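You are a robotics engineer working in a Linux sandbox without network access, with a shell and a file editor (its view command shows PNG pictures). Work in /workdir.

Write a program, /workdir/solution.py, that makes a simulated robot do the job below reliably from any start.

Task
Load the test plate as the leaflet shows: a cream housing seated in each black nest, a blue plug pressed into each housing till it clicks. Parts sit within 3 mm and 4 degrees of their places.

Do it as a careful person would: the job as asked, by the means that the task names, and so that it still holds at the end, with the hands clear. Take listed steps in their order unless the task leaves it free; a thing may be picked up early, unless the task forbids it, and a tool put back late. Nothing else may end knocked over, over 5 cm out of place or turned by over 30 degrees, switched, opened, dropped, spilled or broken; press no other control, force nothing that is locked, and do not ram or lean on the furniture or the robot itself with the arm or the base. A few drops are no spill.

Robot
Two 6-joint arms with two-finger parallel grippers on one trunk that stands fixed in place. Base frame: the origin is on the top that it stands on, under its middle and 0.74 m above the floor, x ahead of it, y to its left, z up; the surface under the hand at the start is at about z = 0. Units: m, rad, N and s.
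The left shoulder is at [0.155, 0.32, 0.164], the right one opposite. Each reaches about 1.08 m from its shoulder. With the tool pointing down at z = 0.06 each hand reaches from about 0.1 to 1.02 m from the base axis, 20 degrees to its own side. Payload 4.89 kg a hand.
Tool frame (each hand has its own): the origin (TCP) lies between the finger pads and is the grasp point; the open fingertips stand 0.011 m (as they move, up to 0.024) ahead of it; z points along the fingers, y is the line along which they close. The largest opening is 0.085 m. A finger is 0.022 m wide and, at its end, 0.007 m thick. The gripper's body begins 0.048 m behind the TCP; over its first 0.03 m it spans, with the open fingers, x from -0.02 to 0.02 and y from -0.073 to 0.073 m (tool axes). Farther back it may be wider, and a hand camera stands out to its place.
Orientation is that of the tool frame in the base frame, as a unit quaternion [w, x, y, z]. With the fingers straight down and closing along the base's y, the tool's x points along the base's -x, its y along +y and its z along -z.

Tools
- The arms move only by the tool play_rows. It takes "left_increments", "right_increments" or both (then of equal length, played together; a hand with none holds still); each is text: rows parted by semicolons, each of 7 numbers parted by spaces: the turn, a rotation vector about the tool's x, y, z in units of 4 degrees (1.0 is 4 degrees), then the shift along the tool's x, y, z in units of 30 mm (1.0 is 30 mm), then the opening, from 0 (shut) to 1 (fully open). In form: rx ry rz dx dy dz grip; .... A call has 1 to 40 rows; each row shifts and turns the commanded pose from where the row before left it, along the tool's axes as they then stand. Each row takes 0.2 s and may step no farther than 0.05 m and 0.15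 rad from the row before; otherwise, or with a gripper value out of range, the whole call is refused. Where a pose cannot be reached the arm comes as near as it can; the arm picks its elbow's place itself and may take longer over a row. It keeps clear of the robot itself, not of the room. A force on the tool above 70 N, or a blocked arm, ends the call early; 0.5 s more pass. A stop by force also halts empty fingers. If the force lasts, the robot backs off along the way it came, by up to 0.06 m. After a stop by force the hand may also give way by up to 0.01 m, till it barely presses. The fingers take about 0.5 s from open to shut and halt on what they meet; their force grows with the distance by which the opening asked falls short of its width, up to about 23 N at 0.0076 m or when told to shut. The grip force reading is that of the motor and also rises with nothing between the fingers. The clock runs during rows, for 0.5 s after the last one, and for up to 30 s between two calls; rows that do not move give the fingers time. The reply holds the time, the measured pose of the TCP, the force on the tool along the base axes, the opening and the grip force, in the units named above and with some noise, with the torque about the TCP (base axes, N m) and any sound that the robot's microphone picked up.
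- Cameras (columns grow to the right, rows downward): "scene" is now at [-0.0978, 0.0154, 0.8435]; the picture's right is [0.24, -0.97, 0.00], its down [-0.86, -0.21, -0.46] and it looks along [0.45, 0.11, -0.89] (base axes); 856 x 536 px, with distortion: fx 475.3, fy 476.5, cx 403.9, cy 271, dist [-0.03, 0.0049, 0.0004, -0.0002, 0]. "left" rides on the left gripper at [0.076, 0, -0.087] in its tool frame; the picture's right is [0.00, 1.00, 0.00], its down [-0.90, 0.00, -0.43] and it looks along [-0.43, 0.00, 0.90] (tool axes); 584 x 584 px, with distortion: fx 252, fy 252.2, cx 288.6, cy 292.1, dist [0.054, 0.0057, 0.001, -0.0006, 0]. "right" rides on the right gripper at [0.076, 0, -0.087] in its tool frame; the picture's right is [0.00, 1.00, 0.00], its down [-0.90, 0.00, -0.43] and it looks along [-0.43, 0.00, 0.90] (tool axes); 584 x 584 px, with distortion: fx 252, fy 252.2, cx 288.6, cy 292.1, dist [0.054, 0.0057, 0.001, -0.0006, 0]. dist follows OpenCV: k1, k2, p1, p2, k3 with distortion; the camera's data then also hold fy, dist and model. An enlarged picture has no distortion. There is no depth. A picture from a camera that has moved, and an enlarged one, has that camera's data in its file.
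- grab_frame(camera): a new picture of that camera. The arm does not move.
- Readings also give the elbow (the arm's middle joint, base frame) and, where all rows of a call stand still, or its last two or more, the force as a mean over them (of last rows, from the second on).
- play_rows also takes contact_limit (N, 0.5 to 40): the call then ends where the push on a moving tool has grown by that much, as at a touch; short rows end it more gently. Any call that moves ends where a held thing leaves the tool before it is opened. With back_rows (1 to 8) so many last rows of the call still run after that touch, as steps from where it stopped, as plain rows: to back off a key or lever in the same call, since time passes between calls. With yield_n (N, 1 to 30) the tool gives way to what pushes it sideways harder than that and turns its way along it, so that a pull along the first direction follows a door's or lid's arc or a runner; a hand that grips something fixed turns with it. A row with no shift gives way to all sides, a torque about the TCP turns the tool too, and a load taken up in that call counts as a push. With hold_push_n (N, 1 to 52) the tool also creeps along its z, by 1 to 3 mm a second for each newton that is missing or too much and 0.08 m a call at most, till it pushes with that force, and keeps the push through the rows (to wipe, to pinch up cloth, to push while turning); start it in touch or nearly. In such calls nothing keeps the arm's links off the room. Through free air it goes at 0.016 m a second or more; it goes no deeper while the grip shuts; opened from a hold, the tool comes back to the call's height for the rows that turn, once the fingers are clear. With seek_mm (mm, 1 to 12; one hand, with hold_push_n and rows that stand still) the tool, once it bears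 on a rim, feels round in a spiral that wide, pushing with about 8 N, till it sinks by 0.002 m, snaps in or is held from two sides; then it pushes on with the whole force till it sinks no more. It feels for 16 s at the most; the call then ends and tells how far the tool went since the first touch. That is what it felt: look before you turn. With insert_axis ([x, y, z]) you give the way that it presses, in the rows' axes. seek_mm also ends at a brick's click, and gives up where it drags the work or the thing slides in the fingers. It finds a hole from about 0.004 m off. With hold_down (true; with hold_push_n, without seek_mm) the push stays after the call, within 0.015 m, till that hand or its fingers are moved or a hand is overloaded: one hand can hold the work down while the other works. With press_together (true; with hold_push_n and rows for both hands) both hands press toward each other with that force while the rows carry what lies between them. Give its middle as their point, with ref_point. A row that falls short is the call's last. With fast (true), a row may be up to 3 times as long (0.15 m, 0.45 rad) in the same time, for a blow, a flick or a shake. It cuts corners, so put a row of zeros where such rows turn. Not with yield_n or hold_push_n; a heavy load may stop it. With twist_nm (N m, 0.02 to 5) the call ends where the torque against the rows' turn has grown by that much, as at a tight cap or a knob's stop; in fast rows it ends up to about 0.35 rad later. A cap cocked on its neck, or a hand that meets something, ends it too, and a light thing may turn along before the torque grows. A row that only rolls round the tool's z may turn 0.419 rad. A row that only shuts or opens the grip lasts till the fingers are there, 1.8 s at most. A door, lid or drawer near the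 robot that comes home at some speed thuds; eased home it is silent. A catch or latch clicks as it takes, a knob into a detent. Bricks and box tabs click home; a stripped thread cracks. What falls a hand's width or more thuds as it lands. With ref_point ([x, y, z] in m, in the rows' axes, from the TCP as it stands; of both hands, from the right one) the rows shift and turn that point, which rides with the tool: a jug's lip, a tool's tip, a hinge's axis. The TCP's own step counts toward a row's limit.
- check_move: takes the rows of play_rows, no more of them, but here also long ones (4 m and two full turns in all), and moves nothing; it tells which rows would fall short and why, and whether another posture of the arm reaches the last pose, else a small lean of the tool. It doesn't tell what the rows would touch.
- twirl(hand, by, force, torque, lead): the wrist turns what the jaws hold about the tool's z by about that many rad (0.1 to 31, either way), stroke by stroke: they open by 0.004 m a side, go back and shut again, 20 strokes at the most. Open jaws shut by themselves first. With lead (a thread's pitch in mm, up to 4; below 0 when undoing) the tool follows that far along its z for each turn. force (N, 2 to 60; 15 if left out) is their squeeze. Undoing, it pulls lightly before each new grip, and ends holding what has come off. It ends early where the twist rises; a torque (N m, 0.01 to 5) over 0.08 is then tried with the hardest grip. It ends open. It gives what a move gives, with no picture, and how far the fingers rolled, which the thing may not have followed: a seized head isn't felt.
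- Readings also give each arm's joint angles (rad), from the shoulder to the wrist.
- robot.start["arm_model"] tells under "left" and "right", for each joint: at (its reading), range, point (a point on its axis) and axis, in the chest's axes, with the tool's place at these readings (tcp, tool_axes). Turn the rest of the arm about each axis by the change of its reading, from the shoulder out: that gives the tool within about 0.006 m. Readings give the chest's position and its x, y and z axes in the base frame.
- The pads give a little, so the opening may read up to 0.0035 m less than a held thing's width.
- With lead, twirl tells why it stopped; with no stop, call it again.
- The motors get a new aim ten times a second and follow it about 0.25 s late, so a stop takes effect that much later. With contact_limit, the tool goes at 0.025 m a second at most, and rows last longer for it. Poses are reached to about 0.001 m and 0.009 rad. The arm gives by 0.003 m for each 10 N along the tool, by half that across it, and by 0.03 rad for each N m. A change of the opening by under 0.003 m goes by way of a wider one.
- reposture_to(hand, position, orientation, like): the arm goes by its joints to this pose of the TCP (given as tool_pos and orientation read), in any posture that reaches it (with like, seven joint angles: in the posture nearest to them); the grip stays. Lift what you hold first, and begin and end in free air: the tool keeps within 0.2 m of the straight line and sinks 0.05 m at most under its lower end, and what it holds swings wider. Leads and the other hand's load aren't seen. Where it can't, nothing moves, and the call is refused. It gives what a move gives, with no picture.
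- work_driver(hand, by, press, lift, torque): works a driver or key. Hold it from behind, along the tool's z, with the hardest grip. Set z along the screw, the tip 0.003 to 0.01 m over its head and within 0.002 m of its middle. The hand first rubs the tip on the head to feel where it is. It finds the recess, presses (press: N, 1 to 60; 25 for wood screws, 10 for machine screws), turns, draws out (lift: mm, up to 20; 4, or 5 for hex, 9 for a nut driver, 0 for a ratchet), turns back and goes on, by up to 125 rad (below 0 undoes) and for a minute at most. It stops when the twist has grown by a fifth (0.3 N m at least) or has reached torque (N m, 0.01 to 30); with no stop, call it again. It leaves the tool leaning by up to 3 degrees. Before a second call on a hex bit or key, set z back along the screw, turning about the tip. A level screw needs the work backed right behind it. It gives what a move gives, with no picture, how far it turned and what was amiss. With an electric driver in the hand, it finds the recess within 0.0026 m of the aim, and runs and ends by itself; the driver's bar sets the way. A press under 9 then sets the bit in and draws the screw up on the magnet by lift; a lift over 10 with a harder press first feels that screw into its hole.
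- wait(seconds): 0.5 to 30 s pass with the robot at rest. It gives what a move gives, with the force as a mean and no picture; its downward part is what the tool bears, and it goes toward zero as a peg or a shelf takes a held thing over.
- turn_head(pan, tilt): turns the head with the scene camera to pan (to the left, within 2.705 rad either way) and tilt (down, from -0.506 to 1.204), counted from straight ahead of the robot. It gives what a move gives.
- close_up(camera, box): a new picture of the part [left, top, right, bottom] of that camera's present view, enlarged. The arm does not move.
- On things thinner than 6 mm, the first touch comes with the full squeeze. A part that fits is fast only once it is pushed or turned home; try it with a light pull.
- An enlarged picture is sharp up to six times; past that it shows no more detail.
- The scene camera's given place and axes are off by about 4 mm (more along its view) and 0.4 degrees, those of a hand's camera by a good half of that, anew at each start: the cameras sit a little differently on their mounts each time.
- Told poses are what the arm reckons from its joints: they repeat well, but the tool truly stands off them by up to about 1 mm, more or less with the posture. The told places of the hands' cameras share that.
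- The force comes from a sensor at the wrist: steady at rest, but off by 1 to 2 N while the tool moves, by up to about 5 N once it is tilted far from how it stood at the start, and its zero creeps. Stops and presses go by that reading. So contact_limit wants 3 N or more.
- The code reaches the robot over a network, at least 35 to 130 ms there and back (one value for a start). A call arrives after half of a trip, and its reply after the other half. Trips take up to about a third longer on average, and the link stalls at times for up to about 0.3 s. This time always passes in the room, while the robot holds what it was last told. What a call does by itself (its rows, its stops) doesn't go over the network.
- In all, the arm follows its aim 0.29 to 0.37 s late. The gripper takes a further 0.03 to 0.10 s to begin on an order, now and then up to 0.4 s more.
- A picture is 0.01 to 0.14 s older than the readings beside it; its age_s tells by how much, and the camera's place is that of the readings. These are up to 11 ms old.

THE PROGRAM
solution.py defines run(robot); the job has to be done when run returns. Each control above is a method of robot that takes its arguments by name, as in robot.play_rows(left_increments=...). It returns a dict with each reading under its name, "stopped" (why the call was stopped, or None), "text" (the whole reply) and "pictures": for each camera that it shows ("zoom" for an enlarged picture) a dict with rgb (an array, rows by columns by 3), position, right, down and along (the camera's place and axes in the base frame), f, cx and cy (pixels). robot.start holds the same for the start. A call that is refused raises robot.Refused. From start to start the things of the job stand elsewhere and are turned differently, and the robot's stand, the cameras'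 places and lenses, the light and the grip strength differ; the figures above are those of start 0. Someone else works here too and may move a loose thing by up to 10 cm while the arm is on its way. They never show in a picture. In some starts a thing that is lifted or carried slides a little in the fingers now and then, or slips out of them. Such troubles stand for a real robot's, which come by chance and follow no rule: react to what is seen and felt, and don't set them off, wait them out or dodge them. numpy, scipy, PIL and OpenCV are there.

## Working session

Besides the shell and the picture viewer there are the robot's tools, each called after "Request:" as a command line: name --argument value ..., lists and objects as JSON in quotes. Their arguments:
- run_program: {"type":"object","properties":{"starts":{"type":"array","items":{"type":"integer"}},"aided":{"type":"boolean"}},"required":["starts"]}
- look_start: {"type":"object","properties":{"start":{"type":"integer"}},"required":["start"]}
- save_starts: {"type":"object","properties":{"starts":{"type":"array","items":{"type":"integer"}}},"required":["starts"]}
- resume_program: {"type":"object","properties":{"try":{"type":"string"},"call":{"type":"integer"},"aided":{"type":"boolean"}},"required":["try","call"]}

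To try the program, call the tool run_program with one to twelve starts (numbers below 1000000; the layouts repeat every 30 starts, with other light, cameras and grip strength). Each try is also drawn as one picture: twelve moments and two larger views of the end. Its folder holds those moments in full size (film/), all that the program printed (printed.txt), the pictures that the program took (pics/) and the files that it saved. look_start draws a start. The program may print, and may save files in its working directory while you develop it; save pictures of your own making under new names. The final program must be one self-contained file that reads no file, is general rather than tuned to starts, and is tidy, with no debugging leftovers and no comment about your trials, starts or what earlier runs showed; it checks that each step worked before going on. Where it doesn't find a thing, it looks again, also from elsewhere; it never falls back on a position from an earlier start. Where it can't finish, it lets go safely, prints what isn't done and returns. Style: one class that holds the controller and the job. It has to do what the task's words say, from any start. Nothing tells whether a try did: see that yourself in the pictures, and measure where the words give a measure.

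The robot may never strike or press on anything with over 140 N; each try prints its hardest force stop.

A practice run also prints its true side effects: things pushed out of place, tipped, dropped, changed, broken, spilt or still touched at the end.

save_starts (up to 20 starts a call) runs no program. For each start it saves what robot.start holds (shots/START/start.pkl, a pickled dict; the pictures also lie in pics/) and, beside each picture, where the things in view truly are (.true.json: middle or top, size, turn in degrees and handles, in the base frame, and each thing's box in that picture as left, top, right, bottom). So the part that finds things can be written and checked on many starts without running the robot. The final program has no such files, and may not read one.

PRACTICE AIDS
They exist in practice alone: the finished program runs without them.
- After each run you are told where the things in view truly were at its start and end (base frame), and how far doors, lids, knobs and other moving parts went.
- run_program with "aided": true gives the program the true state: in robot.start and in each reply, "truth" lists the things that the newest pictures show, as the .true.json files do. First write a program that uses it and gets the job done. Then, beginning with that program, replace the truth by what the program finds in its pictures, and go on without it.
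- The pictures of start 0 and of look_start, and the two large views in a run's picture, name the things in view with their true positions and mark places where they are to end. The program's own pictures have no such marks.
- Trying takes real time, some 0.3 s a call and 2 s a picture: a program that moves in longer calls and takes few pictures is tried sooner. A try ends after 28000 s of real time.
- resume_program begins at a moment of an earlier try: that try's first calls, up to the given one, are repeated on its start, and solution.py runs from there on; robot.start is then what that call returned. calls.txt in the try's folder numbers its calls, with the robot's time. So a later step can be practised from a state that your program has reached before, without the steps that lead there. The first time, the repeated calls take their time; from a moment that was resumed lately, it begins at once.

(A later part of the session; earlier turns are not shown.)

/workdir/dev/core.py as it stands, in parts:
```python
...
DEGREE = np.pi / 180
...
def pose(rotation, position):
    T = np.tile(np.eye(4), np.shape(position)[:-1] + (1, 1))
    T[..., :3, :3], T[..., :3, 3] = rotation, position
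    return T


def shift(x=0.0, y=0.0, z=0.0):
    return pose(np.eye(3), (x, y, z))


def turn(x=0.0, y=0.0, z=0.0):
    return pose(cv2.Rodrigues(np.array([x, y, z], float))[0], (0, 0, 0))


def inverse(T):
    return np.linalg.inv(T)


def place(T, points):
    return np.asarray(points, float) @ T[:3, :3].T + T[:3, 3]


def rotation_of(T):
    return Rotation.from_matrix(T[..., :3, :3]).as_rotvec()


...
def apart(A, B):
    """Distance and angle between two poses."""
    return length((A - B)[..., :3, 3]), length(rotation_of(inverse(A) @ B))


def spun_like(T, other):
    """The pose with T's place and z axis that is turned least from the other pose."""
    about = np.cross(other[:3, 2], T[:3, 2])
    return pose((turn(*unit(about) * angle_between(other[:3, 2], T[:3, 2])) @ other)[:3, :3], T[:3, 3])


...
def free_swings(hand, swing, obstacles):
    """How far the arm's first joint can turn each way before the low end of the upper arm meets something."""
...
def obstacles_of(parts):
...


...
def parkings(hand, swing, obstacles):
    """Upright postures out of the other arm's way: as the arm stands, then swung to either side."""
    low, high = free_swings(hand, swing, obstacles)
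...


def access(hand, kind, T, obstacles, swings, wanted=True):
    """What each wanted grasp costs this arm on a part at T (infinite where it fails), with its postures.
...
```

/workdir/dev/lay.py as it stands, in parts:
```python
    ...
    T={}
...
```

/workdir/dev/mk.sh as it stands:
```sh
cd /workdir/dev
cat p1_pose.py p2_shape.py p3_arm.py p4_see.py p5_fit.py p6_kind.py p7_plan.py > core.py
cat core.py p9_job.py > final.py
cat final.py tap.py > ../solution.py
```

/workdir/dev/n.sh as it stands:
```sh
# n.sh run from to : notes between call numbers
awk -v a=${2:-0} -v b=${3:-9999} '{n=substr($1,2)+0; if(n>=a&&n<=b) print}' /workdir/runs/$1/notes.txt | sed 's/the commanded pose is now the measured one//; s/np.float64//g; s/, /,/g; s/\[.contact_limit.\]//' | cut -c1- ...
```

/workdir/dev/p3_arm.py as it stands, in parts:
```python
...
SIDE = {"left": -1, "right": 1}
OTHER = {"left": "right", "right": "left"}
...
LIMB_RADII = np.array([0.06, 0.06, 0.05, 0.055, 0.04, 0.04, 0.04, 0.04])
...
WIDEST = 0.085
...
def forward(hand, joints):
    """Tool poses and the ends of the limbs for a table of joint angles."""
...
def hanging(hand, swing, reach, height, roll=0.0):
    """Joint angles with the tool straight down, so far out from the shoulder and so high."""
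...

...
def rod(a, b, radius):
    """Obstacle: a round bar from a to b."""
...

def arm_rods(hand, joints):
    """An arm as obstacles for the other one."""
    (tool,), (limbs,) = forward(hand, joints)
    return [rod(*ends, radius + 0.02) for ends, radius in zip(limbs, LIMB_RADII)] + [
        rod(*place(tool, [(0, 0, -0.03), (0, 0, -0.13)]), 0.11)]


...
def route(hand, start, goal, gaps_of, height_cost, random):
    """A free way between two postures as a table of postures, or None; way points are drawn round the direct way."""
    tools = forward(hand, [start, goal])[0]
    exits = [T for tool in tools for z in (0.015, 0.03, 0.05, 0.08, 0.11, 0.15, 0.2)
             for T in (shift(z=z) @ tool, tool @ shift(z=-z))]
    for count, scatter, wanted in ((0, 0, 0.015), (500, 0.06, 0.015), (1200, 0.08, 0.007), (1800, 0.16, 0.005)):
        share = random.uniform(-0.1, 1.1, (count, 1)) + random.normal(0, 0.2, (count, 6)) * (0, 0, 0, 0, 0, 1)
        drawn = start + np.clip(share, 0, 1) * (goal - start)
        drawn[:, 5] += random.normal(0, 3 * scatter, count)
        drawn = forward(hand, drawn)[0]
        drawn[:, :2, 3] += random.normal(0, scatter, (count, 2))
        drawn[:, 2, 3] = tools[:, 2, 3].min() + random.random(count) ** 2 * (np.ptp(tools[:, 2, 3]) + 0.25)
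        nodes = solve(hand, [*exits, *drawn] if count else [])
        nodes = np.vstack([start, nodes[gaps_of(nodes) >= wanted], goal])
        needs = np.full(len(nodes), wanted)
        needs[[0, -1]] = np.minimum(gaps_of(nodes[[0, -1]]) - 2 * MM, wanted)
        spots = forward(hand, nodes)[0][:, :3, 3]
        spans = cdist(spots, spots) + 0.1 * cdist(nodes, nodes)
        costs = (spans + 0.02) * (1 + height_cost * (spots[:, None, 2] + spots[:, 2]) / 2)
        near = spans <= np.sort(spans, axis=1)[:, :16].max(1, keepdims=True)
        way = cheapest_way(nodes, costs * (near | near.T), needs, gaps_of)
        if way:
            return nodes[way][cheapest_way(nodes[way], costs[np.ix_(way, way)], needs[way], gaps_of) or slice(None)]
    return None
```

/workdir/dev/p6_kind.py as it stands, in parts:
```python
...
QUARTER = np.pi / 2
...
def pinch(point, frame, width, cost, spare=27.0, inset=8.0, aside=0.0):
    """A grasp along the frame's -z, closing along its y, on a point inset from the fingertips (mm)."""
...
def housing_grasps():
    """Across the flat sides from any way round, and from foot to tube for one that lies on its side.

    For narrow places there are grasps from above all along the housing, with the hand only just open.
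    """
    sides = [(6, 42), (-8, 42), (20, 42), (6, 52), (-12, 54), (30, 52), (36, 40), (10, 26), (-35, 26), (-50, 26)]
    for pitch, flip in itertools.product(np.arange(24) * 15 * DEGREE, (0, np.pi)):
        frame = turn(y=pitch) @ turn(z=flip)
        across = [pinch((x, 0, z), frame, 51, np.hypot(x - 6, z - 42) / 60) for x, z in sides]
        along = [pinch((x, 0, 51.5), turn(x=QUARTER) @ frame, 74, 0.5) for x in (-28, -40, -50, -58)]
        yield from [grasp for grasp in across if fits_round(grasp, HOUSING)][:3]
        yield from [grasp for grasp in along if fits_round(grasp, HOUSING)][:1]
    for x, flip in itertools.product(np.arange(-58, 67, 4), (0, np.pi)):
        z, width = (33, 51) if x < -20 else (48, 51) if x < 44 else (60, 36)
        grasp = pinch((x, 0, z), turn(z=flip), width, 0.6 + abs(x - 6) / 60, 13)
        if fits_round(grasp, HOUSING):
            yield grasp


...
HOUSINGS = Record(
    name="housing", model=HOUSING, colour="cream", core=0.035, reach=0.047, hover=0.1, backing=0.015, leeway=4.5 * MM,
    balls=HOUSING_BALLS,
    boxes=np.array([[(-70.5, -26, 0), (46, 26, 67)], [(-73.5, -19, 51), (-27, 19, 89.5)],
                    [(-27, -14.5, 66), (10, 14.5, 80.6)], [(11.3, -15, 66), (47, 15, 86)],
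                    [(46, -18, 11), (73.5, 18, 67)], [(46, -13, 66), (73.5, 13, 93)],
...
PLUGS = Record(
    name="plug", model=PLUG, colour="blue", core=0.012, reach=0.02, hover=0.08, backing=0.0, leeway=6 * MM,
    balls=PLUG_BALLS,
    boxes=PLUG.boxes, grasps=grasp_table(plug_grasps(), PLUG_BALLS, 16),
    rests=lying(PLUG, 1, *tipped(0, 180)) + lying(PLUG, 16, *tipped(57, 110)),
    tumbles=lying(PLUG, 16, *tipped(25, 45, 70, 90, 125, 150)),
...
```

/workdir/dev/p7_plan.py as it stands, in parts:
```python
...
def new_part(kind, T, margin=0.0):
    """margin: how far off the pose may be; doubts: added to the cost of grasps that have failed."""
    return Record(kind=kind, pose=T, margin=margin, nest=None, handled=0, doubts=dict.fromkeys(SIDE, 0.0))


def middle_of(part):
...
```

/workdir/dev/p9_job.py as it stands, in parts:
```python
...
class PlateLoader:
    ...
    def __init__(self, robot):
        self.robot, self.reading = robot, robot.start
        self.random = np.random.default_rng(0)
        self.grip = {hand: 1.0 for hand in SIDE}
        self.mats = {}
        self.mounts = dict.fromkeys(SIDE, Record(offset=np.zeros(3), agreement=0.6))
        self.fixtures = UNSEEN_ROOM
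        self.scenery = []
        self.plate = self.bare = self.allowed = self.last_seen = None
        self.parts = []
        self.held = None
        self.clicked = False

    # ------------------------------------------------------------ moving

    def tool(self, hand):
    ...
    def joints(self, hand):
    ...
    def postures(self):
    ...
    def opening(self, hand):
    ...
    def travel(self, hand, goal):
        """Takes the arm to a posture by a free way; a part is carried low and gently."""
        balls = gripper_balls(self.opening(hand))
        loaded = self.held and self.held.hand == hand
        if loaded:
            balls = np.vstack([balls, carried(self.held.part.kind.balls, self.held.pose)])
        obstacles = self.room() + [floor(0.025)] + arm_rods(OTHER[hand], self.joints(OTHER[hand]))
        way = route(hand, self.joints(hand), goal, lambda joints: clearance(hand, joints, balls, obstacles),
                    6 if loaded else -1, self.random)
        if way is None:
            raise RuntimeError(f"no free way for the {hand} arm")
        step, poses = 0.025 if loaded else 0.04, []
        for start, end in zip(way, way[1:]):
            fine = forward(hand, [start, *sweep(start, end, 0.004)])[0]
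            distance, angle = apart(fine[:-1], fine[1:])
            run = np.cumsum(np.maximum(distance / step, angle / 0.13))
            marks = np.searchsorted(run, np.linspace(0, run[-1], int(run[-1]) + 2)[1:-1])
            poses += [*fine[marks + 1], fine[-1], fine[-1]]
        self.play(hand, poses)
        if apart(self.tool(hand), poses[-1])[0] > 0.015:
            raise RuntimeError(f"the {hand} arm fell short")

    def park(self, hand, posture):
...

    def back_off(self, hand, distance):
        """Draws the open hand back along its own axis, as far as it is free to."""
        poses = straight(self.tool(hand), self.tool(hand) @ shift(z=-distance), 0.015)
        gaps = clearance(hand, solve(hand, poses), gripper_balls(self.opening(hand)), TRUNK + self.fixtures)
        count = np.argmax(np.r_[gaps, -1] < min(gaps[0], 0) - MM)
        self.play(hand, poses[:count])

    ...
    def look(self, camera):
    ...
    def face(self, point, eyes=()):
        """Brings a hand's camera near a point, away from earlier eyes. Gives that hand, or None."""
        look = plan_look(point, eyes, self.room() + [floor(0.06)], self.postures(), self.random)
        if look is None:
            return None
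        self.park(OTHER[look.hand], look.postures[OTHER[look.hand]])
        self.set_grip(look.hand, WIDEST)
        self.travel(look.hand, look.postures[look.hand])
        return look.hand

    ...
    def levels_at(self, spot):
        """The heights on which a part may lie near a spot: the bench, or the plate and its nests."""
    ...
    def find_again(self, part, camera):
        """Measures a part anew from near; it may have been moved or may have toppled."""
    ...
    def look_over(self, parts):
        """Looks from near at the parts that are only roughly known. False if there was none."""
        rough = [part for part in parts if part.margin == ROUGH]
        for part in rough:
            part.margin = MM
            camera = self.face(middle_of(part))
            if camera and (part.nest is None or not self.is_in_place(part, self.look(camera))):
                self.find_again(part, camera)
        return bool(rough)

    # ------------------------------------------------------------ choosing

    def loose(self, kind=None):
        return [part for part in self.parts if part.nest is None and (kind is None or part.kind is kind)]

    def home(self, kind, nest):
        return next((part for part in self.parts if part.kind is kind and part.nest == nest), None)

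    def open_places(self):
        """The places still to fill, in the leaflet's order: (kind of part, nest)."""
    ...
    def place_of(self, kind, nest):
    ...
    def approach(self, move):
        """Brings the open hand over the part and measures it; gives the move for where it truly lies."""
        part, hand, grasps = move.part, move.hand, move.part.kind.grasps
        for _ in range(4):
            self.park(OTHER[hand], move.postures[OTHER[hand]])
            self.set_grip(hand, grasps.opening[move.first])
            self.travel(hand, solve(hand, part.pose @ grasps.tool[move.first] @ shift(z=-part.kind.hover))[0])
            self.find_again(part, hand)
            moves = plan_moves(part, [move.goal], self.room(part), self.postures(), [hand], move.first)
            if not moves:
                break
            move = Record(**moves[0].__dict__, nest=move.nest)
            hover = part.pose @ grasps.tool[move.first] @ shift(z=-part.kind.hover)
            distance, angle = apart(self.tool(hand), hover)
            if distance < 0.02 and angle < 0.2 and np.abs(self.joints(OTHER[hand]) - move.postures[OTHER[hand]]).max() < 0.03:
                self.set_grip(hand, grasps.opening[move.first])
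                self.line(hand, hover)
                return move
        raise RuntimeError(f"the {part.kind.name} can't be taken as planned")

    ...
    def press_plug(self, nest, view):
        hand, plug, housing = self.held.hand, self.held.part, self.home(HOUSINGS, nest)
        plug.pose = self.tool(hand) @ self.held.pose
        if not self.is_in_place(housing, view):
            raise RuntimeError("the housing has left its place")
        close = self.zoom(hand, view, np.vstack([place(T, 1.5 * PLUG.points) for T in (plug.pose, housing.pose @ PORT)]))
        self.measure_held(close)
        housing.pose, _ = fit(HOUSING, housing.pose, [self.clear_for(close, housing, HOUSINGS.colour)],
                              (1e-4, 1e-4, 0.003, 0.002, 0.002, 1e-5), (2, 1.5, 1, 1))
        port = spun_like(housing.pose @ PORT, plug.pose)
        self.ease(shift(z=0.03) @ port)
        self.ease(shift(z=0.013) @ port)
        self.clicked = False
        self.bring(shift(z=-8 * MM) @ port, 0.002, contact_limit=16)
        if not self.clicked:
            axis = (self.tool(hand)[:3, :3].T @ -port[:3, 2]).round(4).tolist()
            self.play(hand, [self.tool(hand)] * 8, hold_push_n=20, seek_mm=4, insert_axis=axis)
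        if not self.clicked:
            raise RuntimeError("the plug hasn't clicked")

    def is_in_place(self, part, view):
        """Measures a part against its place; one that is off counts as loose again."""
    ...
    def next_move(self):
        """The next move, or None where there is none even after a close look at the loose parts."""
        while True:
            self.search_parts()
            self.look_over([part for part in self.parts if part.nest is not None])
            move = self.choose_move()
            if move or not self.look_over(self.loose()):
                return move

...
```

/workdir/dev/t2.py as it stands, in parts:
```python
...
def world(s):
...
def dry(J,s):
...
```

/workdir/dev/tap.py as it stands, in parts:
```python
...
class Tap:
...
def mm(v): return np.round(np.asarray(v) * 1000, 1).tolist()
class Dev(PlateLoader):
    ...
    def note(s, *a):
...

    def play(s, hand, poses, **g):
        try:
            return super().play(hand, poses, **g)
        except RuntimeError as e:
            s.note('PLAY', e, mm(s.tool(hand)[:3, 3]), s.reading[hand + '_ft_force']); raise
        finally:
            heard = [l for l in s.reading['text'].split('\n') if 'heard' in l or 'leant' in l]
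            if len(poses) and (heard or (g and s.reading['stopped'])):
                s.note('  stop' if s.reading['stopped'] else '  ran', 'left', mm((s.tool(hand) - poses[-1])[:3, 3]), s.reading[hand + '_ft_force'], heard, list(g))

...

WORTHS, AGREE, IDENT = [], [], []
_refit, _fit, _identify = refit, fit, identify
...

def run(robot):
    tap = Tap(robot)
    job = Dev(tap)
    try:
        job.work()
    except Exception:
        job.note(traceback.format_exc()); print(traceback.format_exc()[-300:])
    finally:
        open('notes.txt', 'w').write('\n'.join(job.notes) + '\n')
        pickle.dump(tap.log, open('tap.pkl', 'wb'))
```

```bash
cd /workdir/dev; python3 - <<'EOF'
def sub(f,a,b,n=1):
    s=open(f).read(); assert a in s,(f,a); open(f,'w').write(s.replace(a,b,n))
# arms
sub('p3_arm.py','''def arm_rods(hand, joints):
    """An arm as obstacles for the other one."""
    (tool,), (limbs,) = forward(hand, joints)
    return [rod(*ends, radius + 0.02) for ends, radius in zip(limbs, LIMB_RADII)] + [
        rod(*place(tool, [(0, 0, -0.03), (0, 0, -0.13)]), 0.11)]
''','''def arm_rods(hand, joints, spare=0.0):
    """An arm as obstacles for the other one."""
    (tool,), (limbs,) = forward(hand, joints)
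    radii = LIMB_RADII + np.where(np.arange(8) < 2, 0.02, 0.035) + spare
    return [rod(*ends, radius) for ends, radius in zip(limbs, radii)] + [
        rod(*place(tool, [(0, 0, -0.03), (0, 0, -0.13)]), 0.12 + spare)]
''')
sub('p3_arm.py','''    tools = forward(hand, [start, goal])[0]
    exits''','''    if gaps_of(goal)[0] < -0.01:
        return None
    tools = forward(hand, [start, goal])[0]
    exits''')
sub('p3_arm.py','costs = (spans + 0.02) * (1 + height_cost * (spots[:, None, 2] + spots[:, 2]) / 2)',
 'costs = (spans + 0.02) * np.exp(height_cost * (spots[:, None, 2] + spots[:, 2]) / 2)')
sub('p9_job.py','6 if loaded else -1, self.random)','12 if loaded else -1.5, self.random)')
sub('p9_job.py','arm_rods(OTHER[hand], self.joints(OTHER[hand]))','arm_rods(OTHER[hand], self.joints(OTHER[hand]), self.spare)')
sub('p9_job.py','''            raise RuntimeError(f"the {hand} arm fell short")
''','''            self.spare = min(self.spare + 0.01, 0.03)
            raise RuntimeError(f"the {hand} arm fell short")
''')
sub('p9_job.py','''        self.held = None
        self.clicked = False
''','''        self.held = None
        self.spare = 0.0
        self.clicked = False
''')
sub('p9_job.py','''    def back_off(self''','''    def make_way(self, hand, postures):
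        """Parks the other arm; where this hand's arm hinders that, it rises first."""
        other = OTHER[hand]
        try:
            self.park(other, postures[other])
        except RuntimeError:
            self.park(hand, hanging(hand, self.joints(hand)[0], 0.27, 0.62))
            self.park(other, postures[other])

    def back_off(self''')
sub('p9_job.py','self.park(OTHER[look.hand], look.postures[OTHER[look.hand]])','self.make_way(look.hand, look.postures)')
sub('p9_job.py','self.park(OTHER[hand], move.postures[OTHER[hand]])','self.make_way(hand, move.postures)')
# grasps
sub('p6_kind.py','''        along = [pinch((x, 0, 51.5), turn(x=QUARTER) @ frame, 74, 0.5) for x in (-28, -40, -50, -58)]
''','''        along = [pinch((x, 0, 23.5), turn(x=QUARTER) @ frame, 18.5, 0.5, 9, 2) for x in (-36, -40, -45, -50)]
''')
sub('p6_kind.py','and from foot to tube for one that lies on its side.','and on the slab under the tube for one on its side.')
# claim
sub('p9_job.py','''                self.find_again(part, camera)
        return bool(rough)
''','''                self.find_again(part, camera)
                self.claim(part)
        return bool(rough)

    def claim(self, part):
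        """Counts a part as placed if it is found sitting in an open place; a plug must have clicked there."""
        for kind, nest in self.open_places():
            distance, angle = apart(spun_like(part.pose, self.place_of(kind, nest)) if kind is PLUGS else part.pose,
                                    self.place_of(kind, nest))
            if kind is part.kind and distance < kind.leeway and angle < 5 * DEGREE and (kind is HOUSINGS or part.clicked):
                part.nest = nest
''')
sub('p9_job.py','self.look_over([part for part in self.parts if part.nest is not None])','self.look_over([part for part in self.parts if len(self.levels_at(middle_of(part))) > 1])')
sub('p9_job.py','''            raise RuntimeError("the plug hasn't clicked")
''','''            raise RuntimeError("the plug hasn't clicked")
        plug.clicked = True
''')
sub('p7_plan.py','nest=None, handled=0, doubts=dict.fromkeys(SIDE, 0.0))','nest=None, clicked=False, handled=0,\n                  doubts=dict.fromkeys(SIDE, 0.0))')
# dev drop injection
sub('tap.py','''    def play(s, hand, poses, **g):
        try:
''','''    drop = None

    def travel(s, hand, goal):
        if s.held and DROPS:
            if s.drop is None:
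                s.rng = np.random.default_rng(int(1e4 * abs(sum(s.robot.start['right_tool_pos']))) + DROPS[0])
                s.drop = {k: 0 for k in DROPS[1]}; s.carries = {'housing': 0, 'plug': 0}
                s.plan = [(k, s.rng.integers(1, 4)) for k in DROPS[1]]
            k = s.held.part.kind.name; s.carries[k] += 1
            if (k, s.carries[k]) in s.plan: s.dropping = True
        return super().travel(hand, goal)

    dropping = False

    def play(s, hand, poses, **g):
        if s.dropping:
            s.dropping = False
            k = max(1, int(s.rng.uniform(0.1, 0.97) * len(poses)))
            P = np.array([s.tool(hand), *poses[:k + 2], *[poses[:k + 2][-1]] * 5])[:41]
            st = inverse(P[:-1]) @ P[1:]
            grip = [0] * min(k, 33) + [min(1, s.opening(hand) / WIDEST + 0.3)] * 4 + [0] * 40
            rows = np.c_[rotation_of(st) / (4 * DEGREE), st[:, :3, 3] / 0.03, grip[:len(st)]]
            s.reading = s.robot.play_rows(**{hand + '_increments': '; '.join(' '.join(f'{v:.5f}' for v in r) for r in rows)})
            s.note('INJECTED DROP', mm(poses[k - 1][:3, 3]))
            poses = [s.tool(hand)] * 3
        try:
''')
sub('tap.py','WORTHS, AGREE, IDENT = [], [], []','DROPS = None\nWORTHS, AGREE, IDENT = [], [], []')
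EOF
sh mk.sh; python3 - <<'EOF'
import sys;sys.path.insert(0,'/workdir/dev')
from rp import *
g=HOUSINGS.grasps
for k in np.flatnonzero(g.width<0.02)[::2]:
    T=g.tool[k];print(k,mm(T[:3,3]),'z',T[:3,2].round(2))
print(len(g.width))
EOF
cat t2.py
```

```text
3 [-36.0, -22.4, 23.5] z [ 0.  1. -0.]
11 [-39.2, -21.6, 23.5] z [-0.26  0.97 -0.  ]
49 [-39.2, 21.6, 23.5] z [-0.26 -0.97  0.  ]
57 [-36.0, 22.4, 23.5] z [-0. -1.  0.]
65 [-41.8, 21.6, 23.5] z [ 0.26 -0.97  0.  ]
73 [-47.2, 19.4, 23.5] z [ 0.5  -0.87  0.  ]
87 [-71.6, 5.8, 23.5] z [ 0.97 -0.26  0.  ]
91 [-72.4, 0.0, 23.5] z [ 1. -0.  0.]
95 [-71.6, -5.8, 23.5] z [ 0.97  0.26 -0.  ]
101 [-47.2, -19.4, 23.5] z [ 0.5   0.87 -0.  ]
108 [-41.8, -21.6, 23.5] z [ 0.26  0.97 -0.  ]
151
exec(open('core.py').read());exec(open('p9_job.py').read())
import pickle,time,sys,glob
from lay import things
PL={0:(.304,.064),7:(.305,.114)}
for k,v in {(.355,.114):(1,8,9,10,18,21,23,26,27),(.355,.514):(2,28,29),(.355,.064):(3,13,20,24),(.305,.364):(4,14,15,22),(.355,.414):(5,6,11,17,19,25),(.355,.164):(12,16)}.items():
    for s in v: PL[s]=k
def hpose(t): return shift(*t['centre'])@turn(z=t['yaw']*DEGREE)@turn(y=-t['tilt']*DEGREE)@shift(z=-.052)
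class Fake:
    def __init__(s,st): s.start=st
class Dry(PlateLoader):
    def play(self,hand,poses,**g):
        T=poses[-1];r=dict(self.reading);r[hand+'_tool_pos']=T[:3,3];x,y,z,w=Rotation.from_matrix(T[:3,:3]).as_quat();r[hand+'_orientation']=[w,x,y,z]
        r[hand+'_opening']=self.grip[hand]*WIDEST;self.reading=r;self.n=getattr(self,'n',0)+len(poses);return True
def world(s):
    st=pickle.load(open(f'/workdir/shots/{s}/start.pkl','rb'));J=Dry(Fake(st));T=things(s)
    if s==28: T=T+[dict(name='test plug',centre=[.198,.445,.013],tilt=0)]
    for k,c,y in ((6,(.594,.497),-88),(14,(.561,.477),-86)):
        if s==k: T=T+[dict(name='leaflet',centre=[*c,.133],yaw=y)]
    P=J.plate=shift(*PL[s]);L=[t for t in T if t['name']=='leaflet' and abs(t['centre'][1]-P[1,3])<.3]
    L=shift(*L[0]['centre'][:2])@turn(z=(L[0]['yaw']+90)*DEGREE)@shift(-.0965) if L else P@shift(.18,.06)
    J.fixtures=fixtures_of(P,L,P[0,3]+.39)
    for t in T:
        if t['name']=='valve housing': J.parts.append(new_part(HOUSINGS,hpose(t),.006))
        if t['name']=='test plug': J.parts.append(new_part(PLUGS,shift(*t['centre'])@turn(x=t['tilt']*DEGREE)@shift(z=-.013),.006))
    R=BENCH-P[:3,3];x,y=R[...,0],R[...,1]
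    J.bare=(x>-.42)&(x<.38)&(y<.42)&(y>-.33)&~((x>-.13)&(x<.075)&(abs(y)<.18))&~((BENCH[...,0]>L[0,3])&(abs(BENCH[...,1]-L[1,3])<.22))&~((abs(x+.03)<.11)&(abs(y+.25)<.06))&~((abs(x+.02)<.17)&(abs(y-.3)<.1))
    for p in J.parts: J.bare&=length((BENCH-p.pose[:3,3])[...,:2])>(.08 if p.kind is HOUSINGS else .02)
    return J
def dry(J,s):
    t0=time.time();o=[]
    for h in SIDE:
        J.line(h,shift(z=.4-J.tool(h)[2,3])@J.tool(h))
    for n in range(14):
        if not J.open_places(): break
        m=J.choose_move()
        if m is None: o.append('NONE');break
        p,h,g=m.part,m.hand,m.part.kind.grasps
        lean=lambda T:round(angle_between(T[:3,2],-UP)/DEGREE)
        G=p.pose@g.tool[m.first];G2=m.goal@g.tool[m.second]
        o.append(f"{h[0].upper()}{p.kind.name[0]}({p.pose[0,3]*1000:.0f},{p.pose[1,3]*1000:.0f})>{m.nest if m.nest is not None else tuple(np.round(m.goal[:2,3]*1000).astype(int).tolist())}:{lean(G)}/{m.cost:.1f}")
        try:
            J.park(OTHER[h],m.postures[OTHER[h]]);J.set_grip(h,g.opening[m.first])
            J.travel(h,solve(h,G@shift(z=-p.kind.hover))[0]);J.set_grip(h,g.width[m.first]);J.line(h,m.lift)
            J.held=Record(hand=h,part=p,pose=inverse(g.tool[m.first]),width=0)
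            J.travel(h,solve(h,m.hover)[0]);J.held=None;p.pose=m.goal;p.nest=m.nest;p.handled+=1;p.margin=.001
            J.set_grip(h,g.opening[m.first]);J.line(h,G2@shift(z=-p.kind.hover))
        except RuntimeError as e: o.append('!!'+str(e));break
    print(s,' '.join(o),J.n,round(time.time()-t0),flush=True)
if __name__=='__main__':
    for s in map(int,sys.argv[1:]): dry(world(s),s)
```

```bash
cd /workdir/dev; sed -i 's/for x in (-36, -40, -45, -50)\]/for x in range(-36, -61, -4)]/' p6_kind.py; sed -i 's/J.park(OTHER\[h\],m.postures\[OTHER\[h\]\])/J.make_way(h,m.postures)/' t2.py; sh mk.sh; python3 - <<'EOF'
import sys;sys.path.insert(0,'/workdir/dev')
from rp import *
g=HOUSINGS.grasps
for k in np.flatnonzero(g.width<0.02)[::2]:
    T=g.tool[k];print(k,mm(T[:3,3]),'z',T[:3,2].round(2))
EOF
(OMP_NUM_THREADS=1 timeout 550 python3 t2.py 11 15 20 21 4 17 22 28 2 > /tmp/a.txt 2>&1 &  OMP_NUM_THREADS=1 timeout 550 python3 t2.py 29 9 10 12 16 18 19 23 24 25 26 27 > /tmp/b.txt 2>&1; wait); cat /tmp/a.txt /tmp/b.txt
```

```text
3 [-36.0, -22.4, 23.5] z [ 0.  1. -0.]
11 [-38.2, -21.6, 23.5] z [-0.26  0.97 -0.  ]
49 [-38.2, 21.6, 23.5] z [-0.26 -0.97  0.  ]
57 [-36.0, 22.4, 23.5] z [-0. -1.  0.]
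65 [-41.8, 21.6, 23.5] z [ 0.26 -0.97  0.  ]
73 [-47.2, 19.4, 23.5] z [ 0.5  -0.87  0.  ]
81 [-71.8, 15.8, 23.5] z [ 0.71 -0.71  0.  ]
87 [-75.4, 11.2, 23.5] z [ 0.87 -0.5   0.  ]
91 [-73.6, 5.8, 23.5] z [ 0.97 -0.26  0.  ]
95 [-70.4, 0.0, 23.5] z [ 1. -0.  0.]
99 [-73.6, -5.8, 23.5] z [ 0.97  0.26 -0.  ]
103 [-75.4, -11.2, 23.5] z [ 0.87  0.5  -0.  ]
106 [-71.8, -15.8, 23.5] z [ 0.71  0.71 -0.  ]
109 [-47.2, -19.4, 23.5] z [ 0.5   0.87 -0.  ]
116 [-41.8, -21.6, 23.5] z [ 0.26  0.97 -0.  ]
11 Lh(166,596)>0:15/1.7 Lh(342,727)>1:0/0.4 Lh(439,729)>2:0/0.2 Lp(200,135)>0:0/0.4 Rp(169,287)>1:11/0.8 Rp(43,304)>2:22/1.4 364 20
15 Lh(160,643)>0:15/0.7 Lh(534,706)>1:0/0.6 Lh(412,369)>2:0/2.1 Lp(431,165)>0:11/0.9 Lp(91,134)>1:0/0.6 Lp(71,201)>2:11/0.8 268 13
20 Rh(168,226)>0:11/0.7 Rh(480,173)>1:0/1.7 Lh(404,379)>2:0/0.3 Lp(385,-175)>0:0/0.3 Lp(245,-157)>1:0/0.3 Lp(463,-115)>2:13/0.4 317 20
21 Rh(477,207)>0:0/1.7 Rh(332,401)>1:0/0.4 Lh(429,404)>2:0/0.3 Lp(231,-188)>0:1/0.3 Rp(481,-15)>1:0/0.4 Rp(102,15)>2:22/1.0 311 19
4 Lh(44,686)>(560, 100):6/0.5 Lh(229,657)>0:15/0.8 Lh(326,648)>1:0/0.6 Lh(560,100)>2:0/0.3 Lp(492,170)>0:11/0.9 Rp(396,245)>1:11/0.6 Rp(133,260)>2:0/0.7 385 25
17 Lh(163,633)>0:6/0.5 Rp(212,419)>(180, 140):11/0.8 Lh(348,714)>1:0/0.5 Lh(444,722)>2:0/0.2 Lp(180,140)>0:0/0.4 Lp(454,393)>1:22/1.0 Rp(99,246)>2:11/1.0 393 25
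22 Lh(108,637)>(480, 140):15/1.0 Lh(203,652)>0:15/0.8 Lh(299,667)>1:0/0.6 Lh(480,140)>2:0/0.2 Lp(121,139)>0:11/0.9 Lp(405,392)>1:11/0.6 Rp(116,261)>2:11/0.8 359 25
28 Lh(66,724)>0:6/0.3 Lh(254,796)>1:0/0.3 Lp(198,445)>(480, 320):22/1.6 Lh(351,793)>2:0/0.3 Lp(480,320)>0:0/0.3 Lp(476,518)>1:11/0.6 Lp(449,380)>2:11/0.6 298 16
2 Lh(127,666)>0:6/0.4 Lh(284,797)>1:0/0.3 Lh(381,798)>2:0/0.3 Lp(530,290)>0:0/0.3 Lp(456,344)>1:0/0.4 Rp(218,363)>2:11/0.9 275 16
29 Lh(138,805)>0:6/0.2 Lh(327,815)>1:0/0.3 Lh(424,807)>2:0/0.3 Lp(441,491)>0:16/0.8 Lp(148,518)>1:33/2.0 NONE 205 11
9 Rh(359,408)>0:0/0.3 Lh(123,260)>1:15/1.1 Lh(456,411)>2:0/0.2 Lp(213,10)>0:0/0.5 Lp(443,81)>1:11/0.6 Lp(244,-69)>2:11/0.6 293 17
10 Rh(185,328)>0:6/0.7 Rh(355,419)>1:0/0.4 Lh(452,421)>2:0/0.3 Lp(332,-132)>0:1/0.3 Lp(125,-117)>1:0/0.3 Lp(77,56)>2:22/1.3 290 24
12 Rh(181,176)>0:0/0.3 Lh(342,440)>1:0/0.5 Lh(439,437)>2:0/0.2 Lp(191,-103)>0:0/0.3 Lp(479,-2)>1:0/0.3 Lp(208,68)>2:0/0.4 292 20
16 Rh(193,290)>0:0/0.3 Lh(348,467)>1:0/0.4 Lh(445,474)>2:0/0.2 Lp(371,-108)>0:1/0.3 Lp(123,41)>1:0/0.4 Lp(471,213)>2:0/0.4 304 12
18 Rh(153,168)>0:0/0.3 Lh(356,414)>1:0/0.4 Lh(453,412)>2:0/0.2 Lp(195,-51)>0:0/0.3 Lp(147,-127)>1:0/0.3 Rp(108,2)>2:22/1.0 300 20
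19 Lh(208,702)>0:0/0.3 Lh(305,700)>1:0/0.4 Lh(402,698)>2:0/0.2 Lp(492,230)>0:0/0.3 Lp(330,228)>1:11/0.5 Rp(208,270)>2:0/0.6 302 18
23 Rh(130,186)>0:0/0.4 Rh(290,425)>1:0/0.4 Lh(387,418)>2:0/0.3 Lp(482,-174)>0:0/0.3 Lp(446,42)>1:11/0.6 Lp(74,-50)>2:33/1.7 310 18
24 Rh(340,360)>0:0/0.3 Rh(436,352)>1:0/0.3 Rh(83,148)>2:0/0.7 Rp(171,-63)>0:0/0.3 Lp(482,-150)>1:0/0.3 Lp(127,-2)>2:11/0.6 289 17
25 Lh(109,650)>0:6/0.5 Lh(305,717)>1:0/0.4 Lh(401,706)>2:0/0.2 Lp(448,401)>0:11/0.6 Rp(196,260)>1:11/0.7 Rp(161,338)>2:11/0.8 269 16
26 Rh(200,240)>0:0/0.4 Rh(256,420)>1:0/0.4 Rh(353,420)>2:0/0.3 Rp(140,70)>0:0/0.3 Lp(507,-147)>1:0/0.3 Lp(441,50)>2:16/0.7 298 16
27 Rh(192,217)>0:0/0.4 Lh(365,414)>1:0/0.4 Lh(461,423)>2:0/0.2 Lp(345,-169)>0:0/0.3 Lp(98,-88)>1:0/0.4 Lp(324,-96)>2:13/0.4 292 19
```

```bash
cd /workdir/dev; cat > t9.py <<'EOF'
from t2 import *
s=int(sys.argv[1]);J=world(s);print([(p.kind.name,np.round(p.pose[:3,3]*1000)) for p in J.parts]);dry(J,s)
for p in J.loose():
    print(p.kind.name,p.pose[:3,3],p.margin)
    for h in SIDE:
        room=J.room(p);sw=free_swings(h,J.joints(h)[0],room+obstacles_of([p]))
        for pk in parkings(OTHER[h],J.joints(OTHER[h])[0],room+obstacles_of([p])):
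            a=access(h,p.kind,p.pose,room+arm_rods(OTHER[h],pk),sw);print(h,np.round(sw,2),round(pk[0],2),a.cost.min(),np.isfinite(a.cost).sum())
        a=access(h,p.kind,p.pose,room,(-3,3));print(h,'free',a.cost.min(),np.isfinite(a.cost).sum())
EOF
OMP_NUM_THREADS=1 python3 t9.py 29
```

```text
[('plug', array([148., 518.,   0.])), ('plug', array([441., 491.,   2.])), ('plug', array([528., 357.,   0.])), ('housing', array([138., 805.,   5.])), ('housing', array([327., 815.,   8.])), ('housing', array([424., 807.,   8.]))]
29 Lh(138,805)>0:6/0.2 Lh(327,815)>1:0/0.3 Lh(424,807)>2:0/0.3 Lp(441,491)>0:16/0.8 Lp(148,518)>1:33/2.0 NONE 205 10
plug [0.528 0.357 0.   ] 0.006
left [-1.15  2.9 ] 0.72 inf 0
left [-1.15  2.9 ] -0.5 inf 0
left [-1.15  2.9 ] 0.6 inf 0
left free inf 0
right [-0.54  2.29] -0.49 inf 0
right [-0.54  2.29] -1.11 inf 0
right [-0.54  2.29] -0.8 inf 0
right [-0.54  2.29] 0.6 inf 0
right free inf 0
```

Request:
resume_program --try "025_start50" --call 67 --aided true

```text
start 50: the program ran to its end; ended at 264 s after 28 calls; force stops 0; side effects: none; picture: runs/026_start50/film.png
truly, at the start (base frame, m): valve housing middle [0.158, 0.228, 0.051], turned -11.0 degrees; valve housing middle [0.48, 0.173, 0.052], turned 82.0 degrees; valve housing middle [0.404, 0.379, 0.06], turned -90.0 degrees; test plug middle [0.245, -0.157, 0.013], turned -49.0 degrees; test plug middle [0.463, -0.118, 0.015], turned -54.0 degrees; test plug middle [0.385, -0.175, 0.017], turned -157.0 degrees; leaflet middle [0.632, 0.1, 0.133], turned -90.0 degrees; plug tray middle [0.393, -0.17, 0.006], turned -90.0 degrees; pocket tray middle [0.307, 0.378, 0.011], turned -90.0 degrees
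truly, at the end (base frame, m): valve housing middle [0.099, 0.118, 0.025], turned -104.0 degrees; valve housing middle [0.335, 0.176, 0.083], turned -180.0 degrees; valve housing middle [0.334, 0.065, 0.083], turned -180.0 degrees; test plug middle [0.245, -0.157, 0.013], turned -49.0 degrees; test plug middle [0.463, -0.118, 0.015], turned -54.0 degrees; test plug middle [0.385, -0.175, 0.017], turned -157.0 degrees
can't go on: the plate can't be made out
not done: no housing in nest 1
not done: no housing in nest 2
not done: no housing in nest 3
not done: no plug in nest 1
not done: no plug in nest 2
not done: no plug in nest 3
```

```bash
cd /workdir/dev; python3 - <<'EOF'
def sub(f,a,b,n=1):
    s=open(f).read(); assert a in s,(f,a); open(f,'w').write(s.replace(a,b,n))
sub('tap.py','''def run(robot):
    tap = Tap(robot)
''','''PLATE_AT = (0.355, 0.064)


def run(robot):
    if robot.start['t'] > 1:
        globals()['find_plate'] = lambda views: (shift(*PLATE_AT), 0.9)
    tap = Tap(robot)
''')
EOF
sh mk.sh
```

```text
(no output)
```

Request:
resume_program --try "025_start50" --call 67 --aided true

```text
start 50: the program ran to its end; ended at 563 s after 157 calls; force stops 0; side effects: none; picture: runs/027_start50/film.png
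truly, at the start (base frame, m): valve housing middle [0.158, 0.228, 0.051], turned -11.0 degrees; valve housing middle [0.48, 0.173, 0.052], turned 82.0 degrees; valve housing middle [0.404, 0.379, 0.06], turned -90.0 degrees; test plug middle [0.245, -0.157, 0.013], turned -49.0 degrees; test plug middle [0.463, -0.118, 0.015], turned -54.0 degrees; test plug middle [0.385, -0.175, 0.017], turned -157.0 degrees; leaflet middle [0.632, 0.1, 0.133], turned -90.0 degrees; plug tray middle [0.393, -0.17, 0.006], turned -90.0 degrees; pocket tray middle [0.307, 0.378, 0.011], turned -90.0 degrees
truly, at the end (base frame, m): valve housing middle [0.334, -0.046, 0.083], turned -180.0 degrees; valve housing middle [0.334, 0.175, 0.083], turned -180.0 degrees; valve housing middle [0.335, 0.065, 0.083], turned -180.0 degrees; test plug middle [0.339, -0.045, 0.116], turned -28.0 degrees; test plug middle [0.339, 0.175, 0.116], turned -55.0 degrees; test plug middle [0.34, 0.065, 0.116], turned -135.0 degrees
```

```bash
cd /workdir; sh dev/n.sh 027_start50 0 115 170 | grep -v "\] plate"
```

```text
[18 t226] mounts {'left': ([-0.9,0.5,-0.8],(0.81)),'right': ([4.2,-0.5,-1.4],(0.8))}
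[18 t226] identify [0.29,0.3,0.42,0.4,0.39,0.39]
[18 t226] found housing[336.4,172.9,86.2] y178.5 t3.3 | err[1.4,-3.1,3.2] y-180.0 t0
[18 t226] found housing[328.1,66.0,95.4] y-179.3 t8.6 | err[-5.9,1.0,12.4] y-180.0 t0
[18 t226] found housing[101.8,117.9,25.7] y-104.4 t89.6 | err[2.8,-0.1,0.7] y-104.0 t93
[18 t226] found plug[244.7,-155.7,12.5] y0.1 t1.2 | err[-0.3,1.3,-0.5] y-49.0 t0
[18 t226] found plug[463.7,-114.3,20.8] y-0.0 t2.6 | err[0.7,3.7,5.8] y-54.0 t13
[18 t226] found plug[384.6,-175.2,14.9] y0.1 t0.9 | err[-0.4,-0.2,-2.1] y-157.0 t0
[21 t253] mounts {'left': ([-0.9,0.5,-0.8],(0.81)),'right': ([4.2,-0.5,-1.4],(0.8))}
[24 t258] again housing[334.7,174.4,82.6] y179.6 t0.3 | err[-0.3,-1.6,-0.4] y-180.0 t0 ([0.36],[0.4,0.4,0.36])
[27 t267] again housing[338.9,63.9,86.7] y-179.8 t8.5 | err[4.9,-1.1,3.7] y-180.0 t0 ([0.4],[])
[27 t267] MOVE right housing [152.4,104.9] > None [176.9,-43.1] cost 3.32 lean 30 g73 8.6s
[32 t289] again housing[100.2,117.1,23.7] y-104.6 t90.5 | err[1.2,-0.9,-1.3] y-104.0 t93 ([0.38],[0.38,0.38,0.22])
[35 t299]   grip 0.02
[39 t309] held housing[141.4,-78.8,113.9] y123.6 t90.1 | err[-0.6,0.2,0.9] y125.0 t90 0.64 moved [-0.3,-1.5,-1.3] [ 0.5 -0.6  0.1]
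[41 t317]   stop left [0.1,-0.6,7.5] [-0.1,-0.4,2.9] [] 
[45 t321] again housing[140.2,-82.4,75.3] y-34.7 t90.3 | err[1.2,0.6,1.3] y-137.0 t90 ([0.43],[])
[45 t321] MOVE right housing [179.2,-47.8] > None [160.0,-100.0] cost 3.83 lean 30 g104 7.6s
[49 t339] again housing[139.3,-83.4,74.6] y89.4 t90.2 | err[0.3,-0.4,0.6] y-137.0 t90 ([0.41],[])
[52 t348]   grip 0.0522
[56 t356] held housing[160.3,-115.4,105.7] y-89.7 t0.7 | err[0.3,-0.4,-1.3] y-90.0 t1 0.72 moved [-0.9,-1.0,1.7] [0.3 0.3 0.7]
[58 t364]   stop left [-0.4,0.0,4.6] [-0.5,-0.4,-0.4] [] 
[62 t369] again housing[160.0,-94.2,54.4] y-90.1 t0.9 | err[1.0,5.8,2.4] y-90.0 t0 ([0.36],[0.36,0.36,0.22])
[62 t369] MOVE right housing [346.7,64.2] > 1 [335.5,64.0] cost 0.28 lean 9 g4 3.2s
[65 t381] again housing[335.4,63.3,81.8] y-179.8 t0.7 | err[1.4,-1.7,-1.2] y-180.0 t0 ([0.32],[0.32,0.32,0.31])
[68 t398]   grip 0.0488
[72 t402] held housing[320.5,63.6,137.5] y-180.0 t1.0 | err[0.5,-0.4,-1.5] y-180.0 t1 0.77 moved [0.7,-0.7,0.8] [-0.1  0.7  0.1]
[75 t410]   stop left [-0.1,0.0,3.3] [0.1,0.1,0.5] [] 
[79 t415] place housing[335.2,63.9,83.2] y179.8 t0.0 | err[0.2,-1.1,0.2] y-180.0 t0 [0.53] 0.99
[79 t415] MOVE right housing [160.7,-93.7] > 2 [335.7,-46.3] cost 0.24 lean 1 g4 1.9s
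[82 t422] again housing[160.0,-100.7,52.9] y-90.4 t0.1 | err[1.0,-0.7,0.9] y-90.0 t0 ([0.55],[])
[85 t431]   grip 0.0488
[89 t438] held housing[322.7,-45.8,130.4] y179.8 t1.1 | err[0.7,-0.8,-0.6] y-180.0 t1 0.74 moved [-1.3,-0.5,7.9] [0.1 1.4 0.2]
[92 t446]   stop left [-0.0,0.3,3.9] [-0.7,-0.3,0.7] [] 
[96 t450] place housing[335.1,-46.6,83.2] y179.9 t0.0 | err[0.1,-0.6,0.2] y-180.0 t0 [0.56] 0.99
[96 t450] MOVE right plug [464.0,-114.8] > 0 [339.6,174.5] cost 0.27 lean 3 g5 1.4s
[101 t457] again plug[463.6,-118.2,15.6] y-0.1 t11.3 | err[0.6,-0.2,0.6] y-54.0 t13 ([0.52],[]) ([0.74],[])
[104 t465]   grip 0.0178
[108 t473] place housing[335.1,174.4,83.2] y179.7 t0.0 | err[0.1,-1.6,0.2] y-180.0 t0 [0.51] 0.98
[109 t473] held plug[339.4,172.9,168.7] y179.9 t1.6 | err[1.4,-1.1,-0.3] y-55.0 t1 0.91 moved [-0.5,-0.5,1.1] [-0.1  1.7  0. ]
[112 t481]   ran left [0.0,0.1,6.6] [-2.1,-3.1,14.8] ['heard: snap'] 
```

```bash
cd /workdir/dev; sed -i "s/^DROPS = None/DROPS = (1, ['housing', 'plug'])/" tap.py; sh mk.sh
```

```text
(no output)
```

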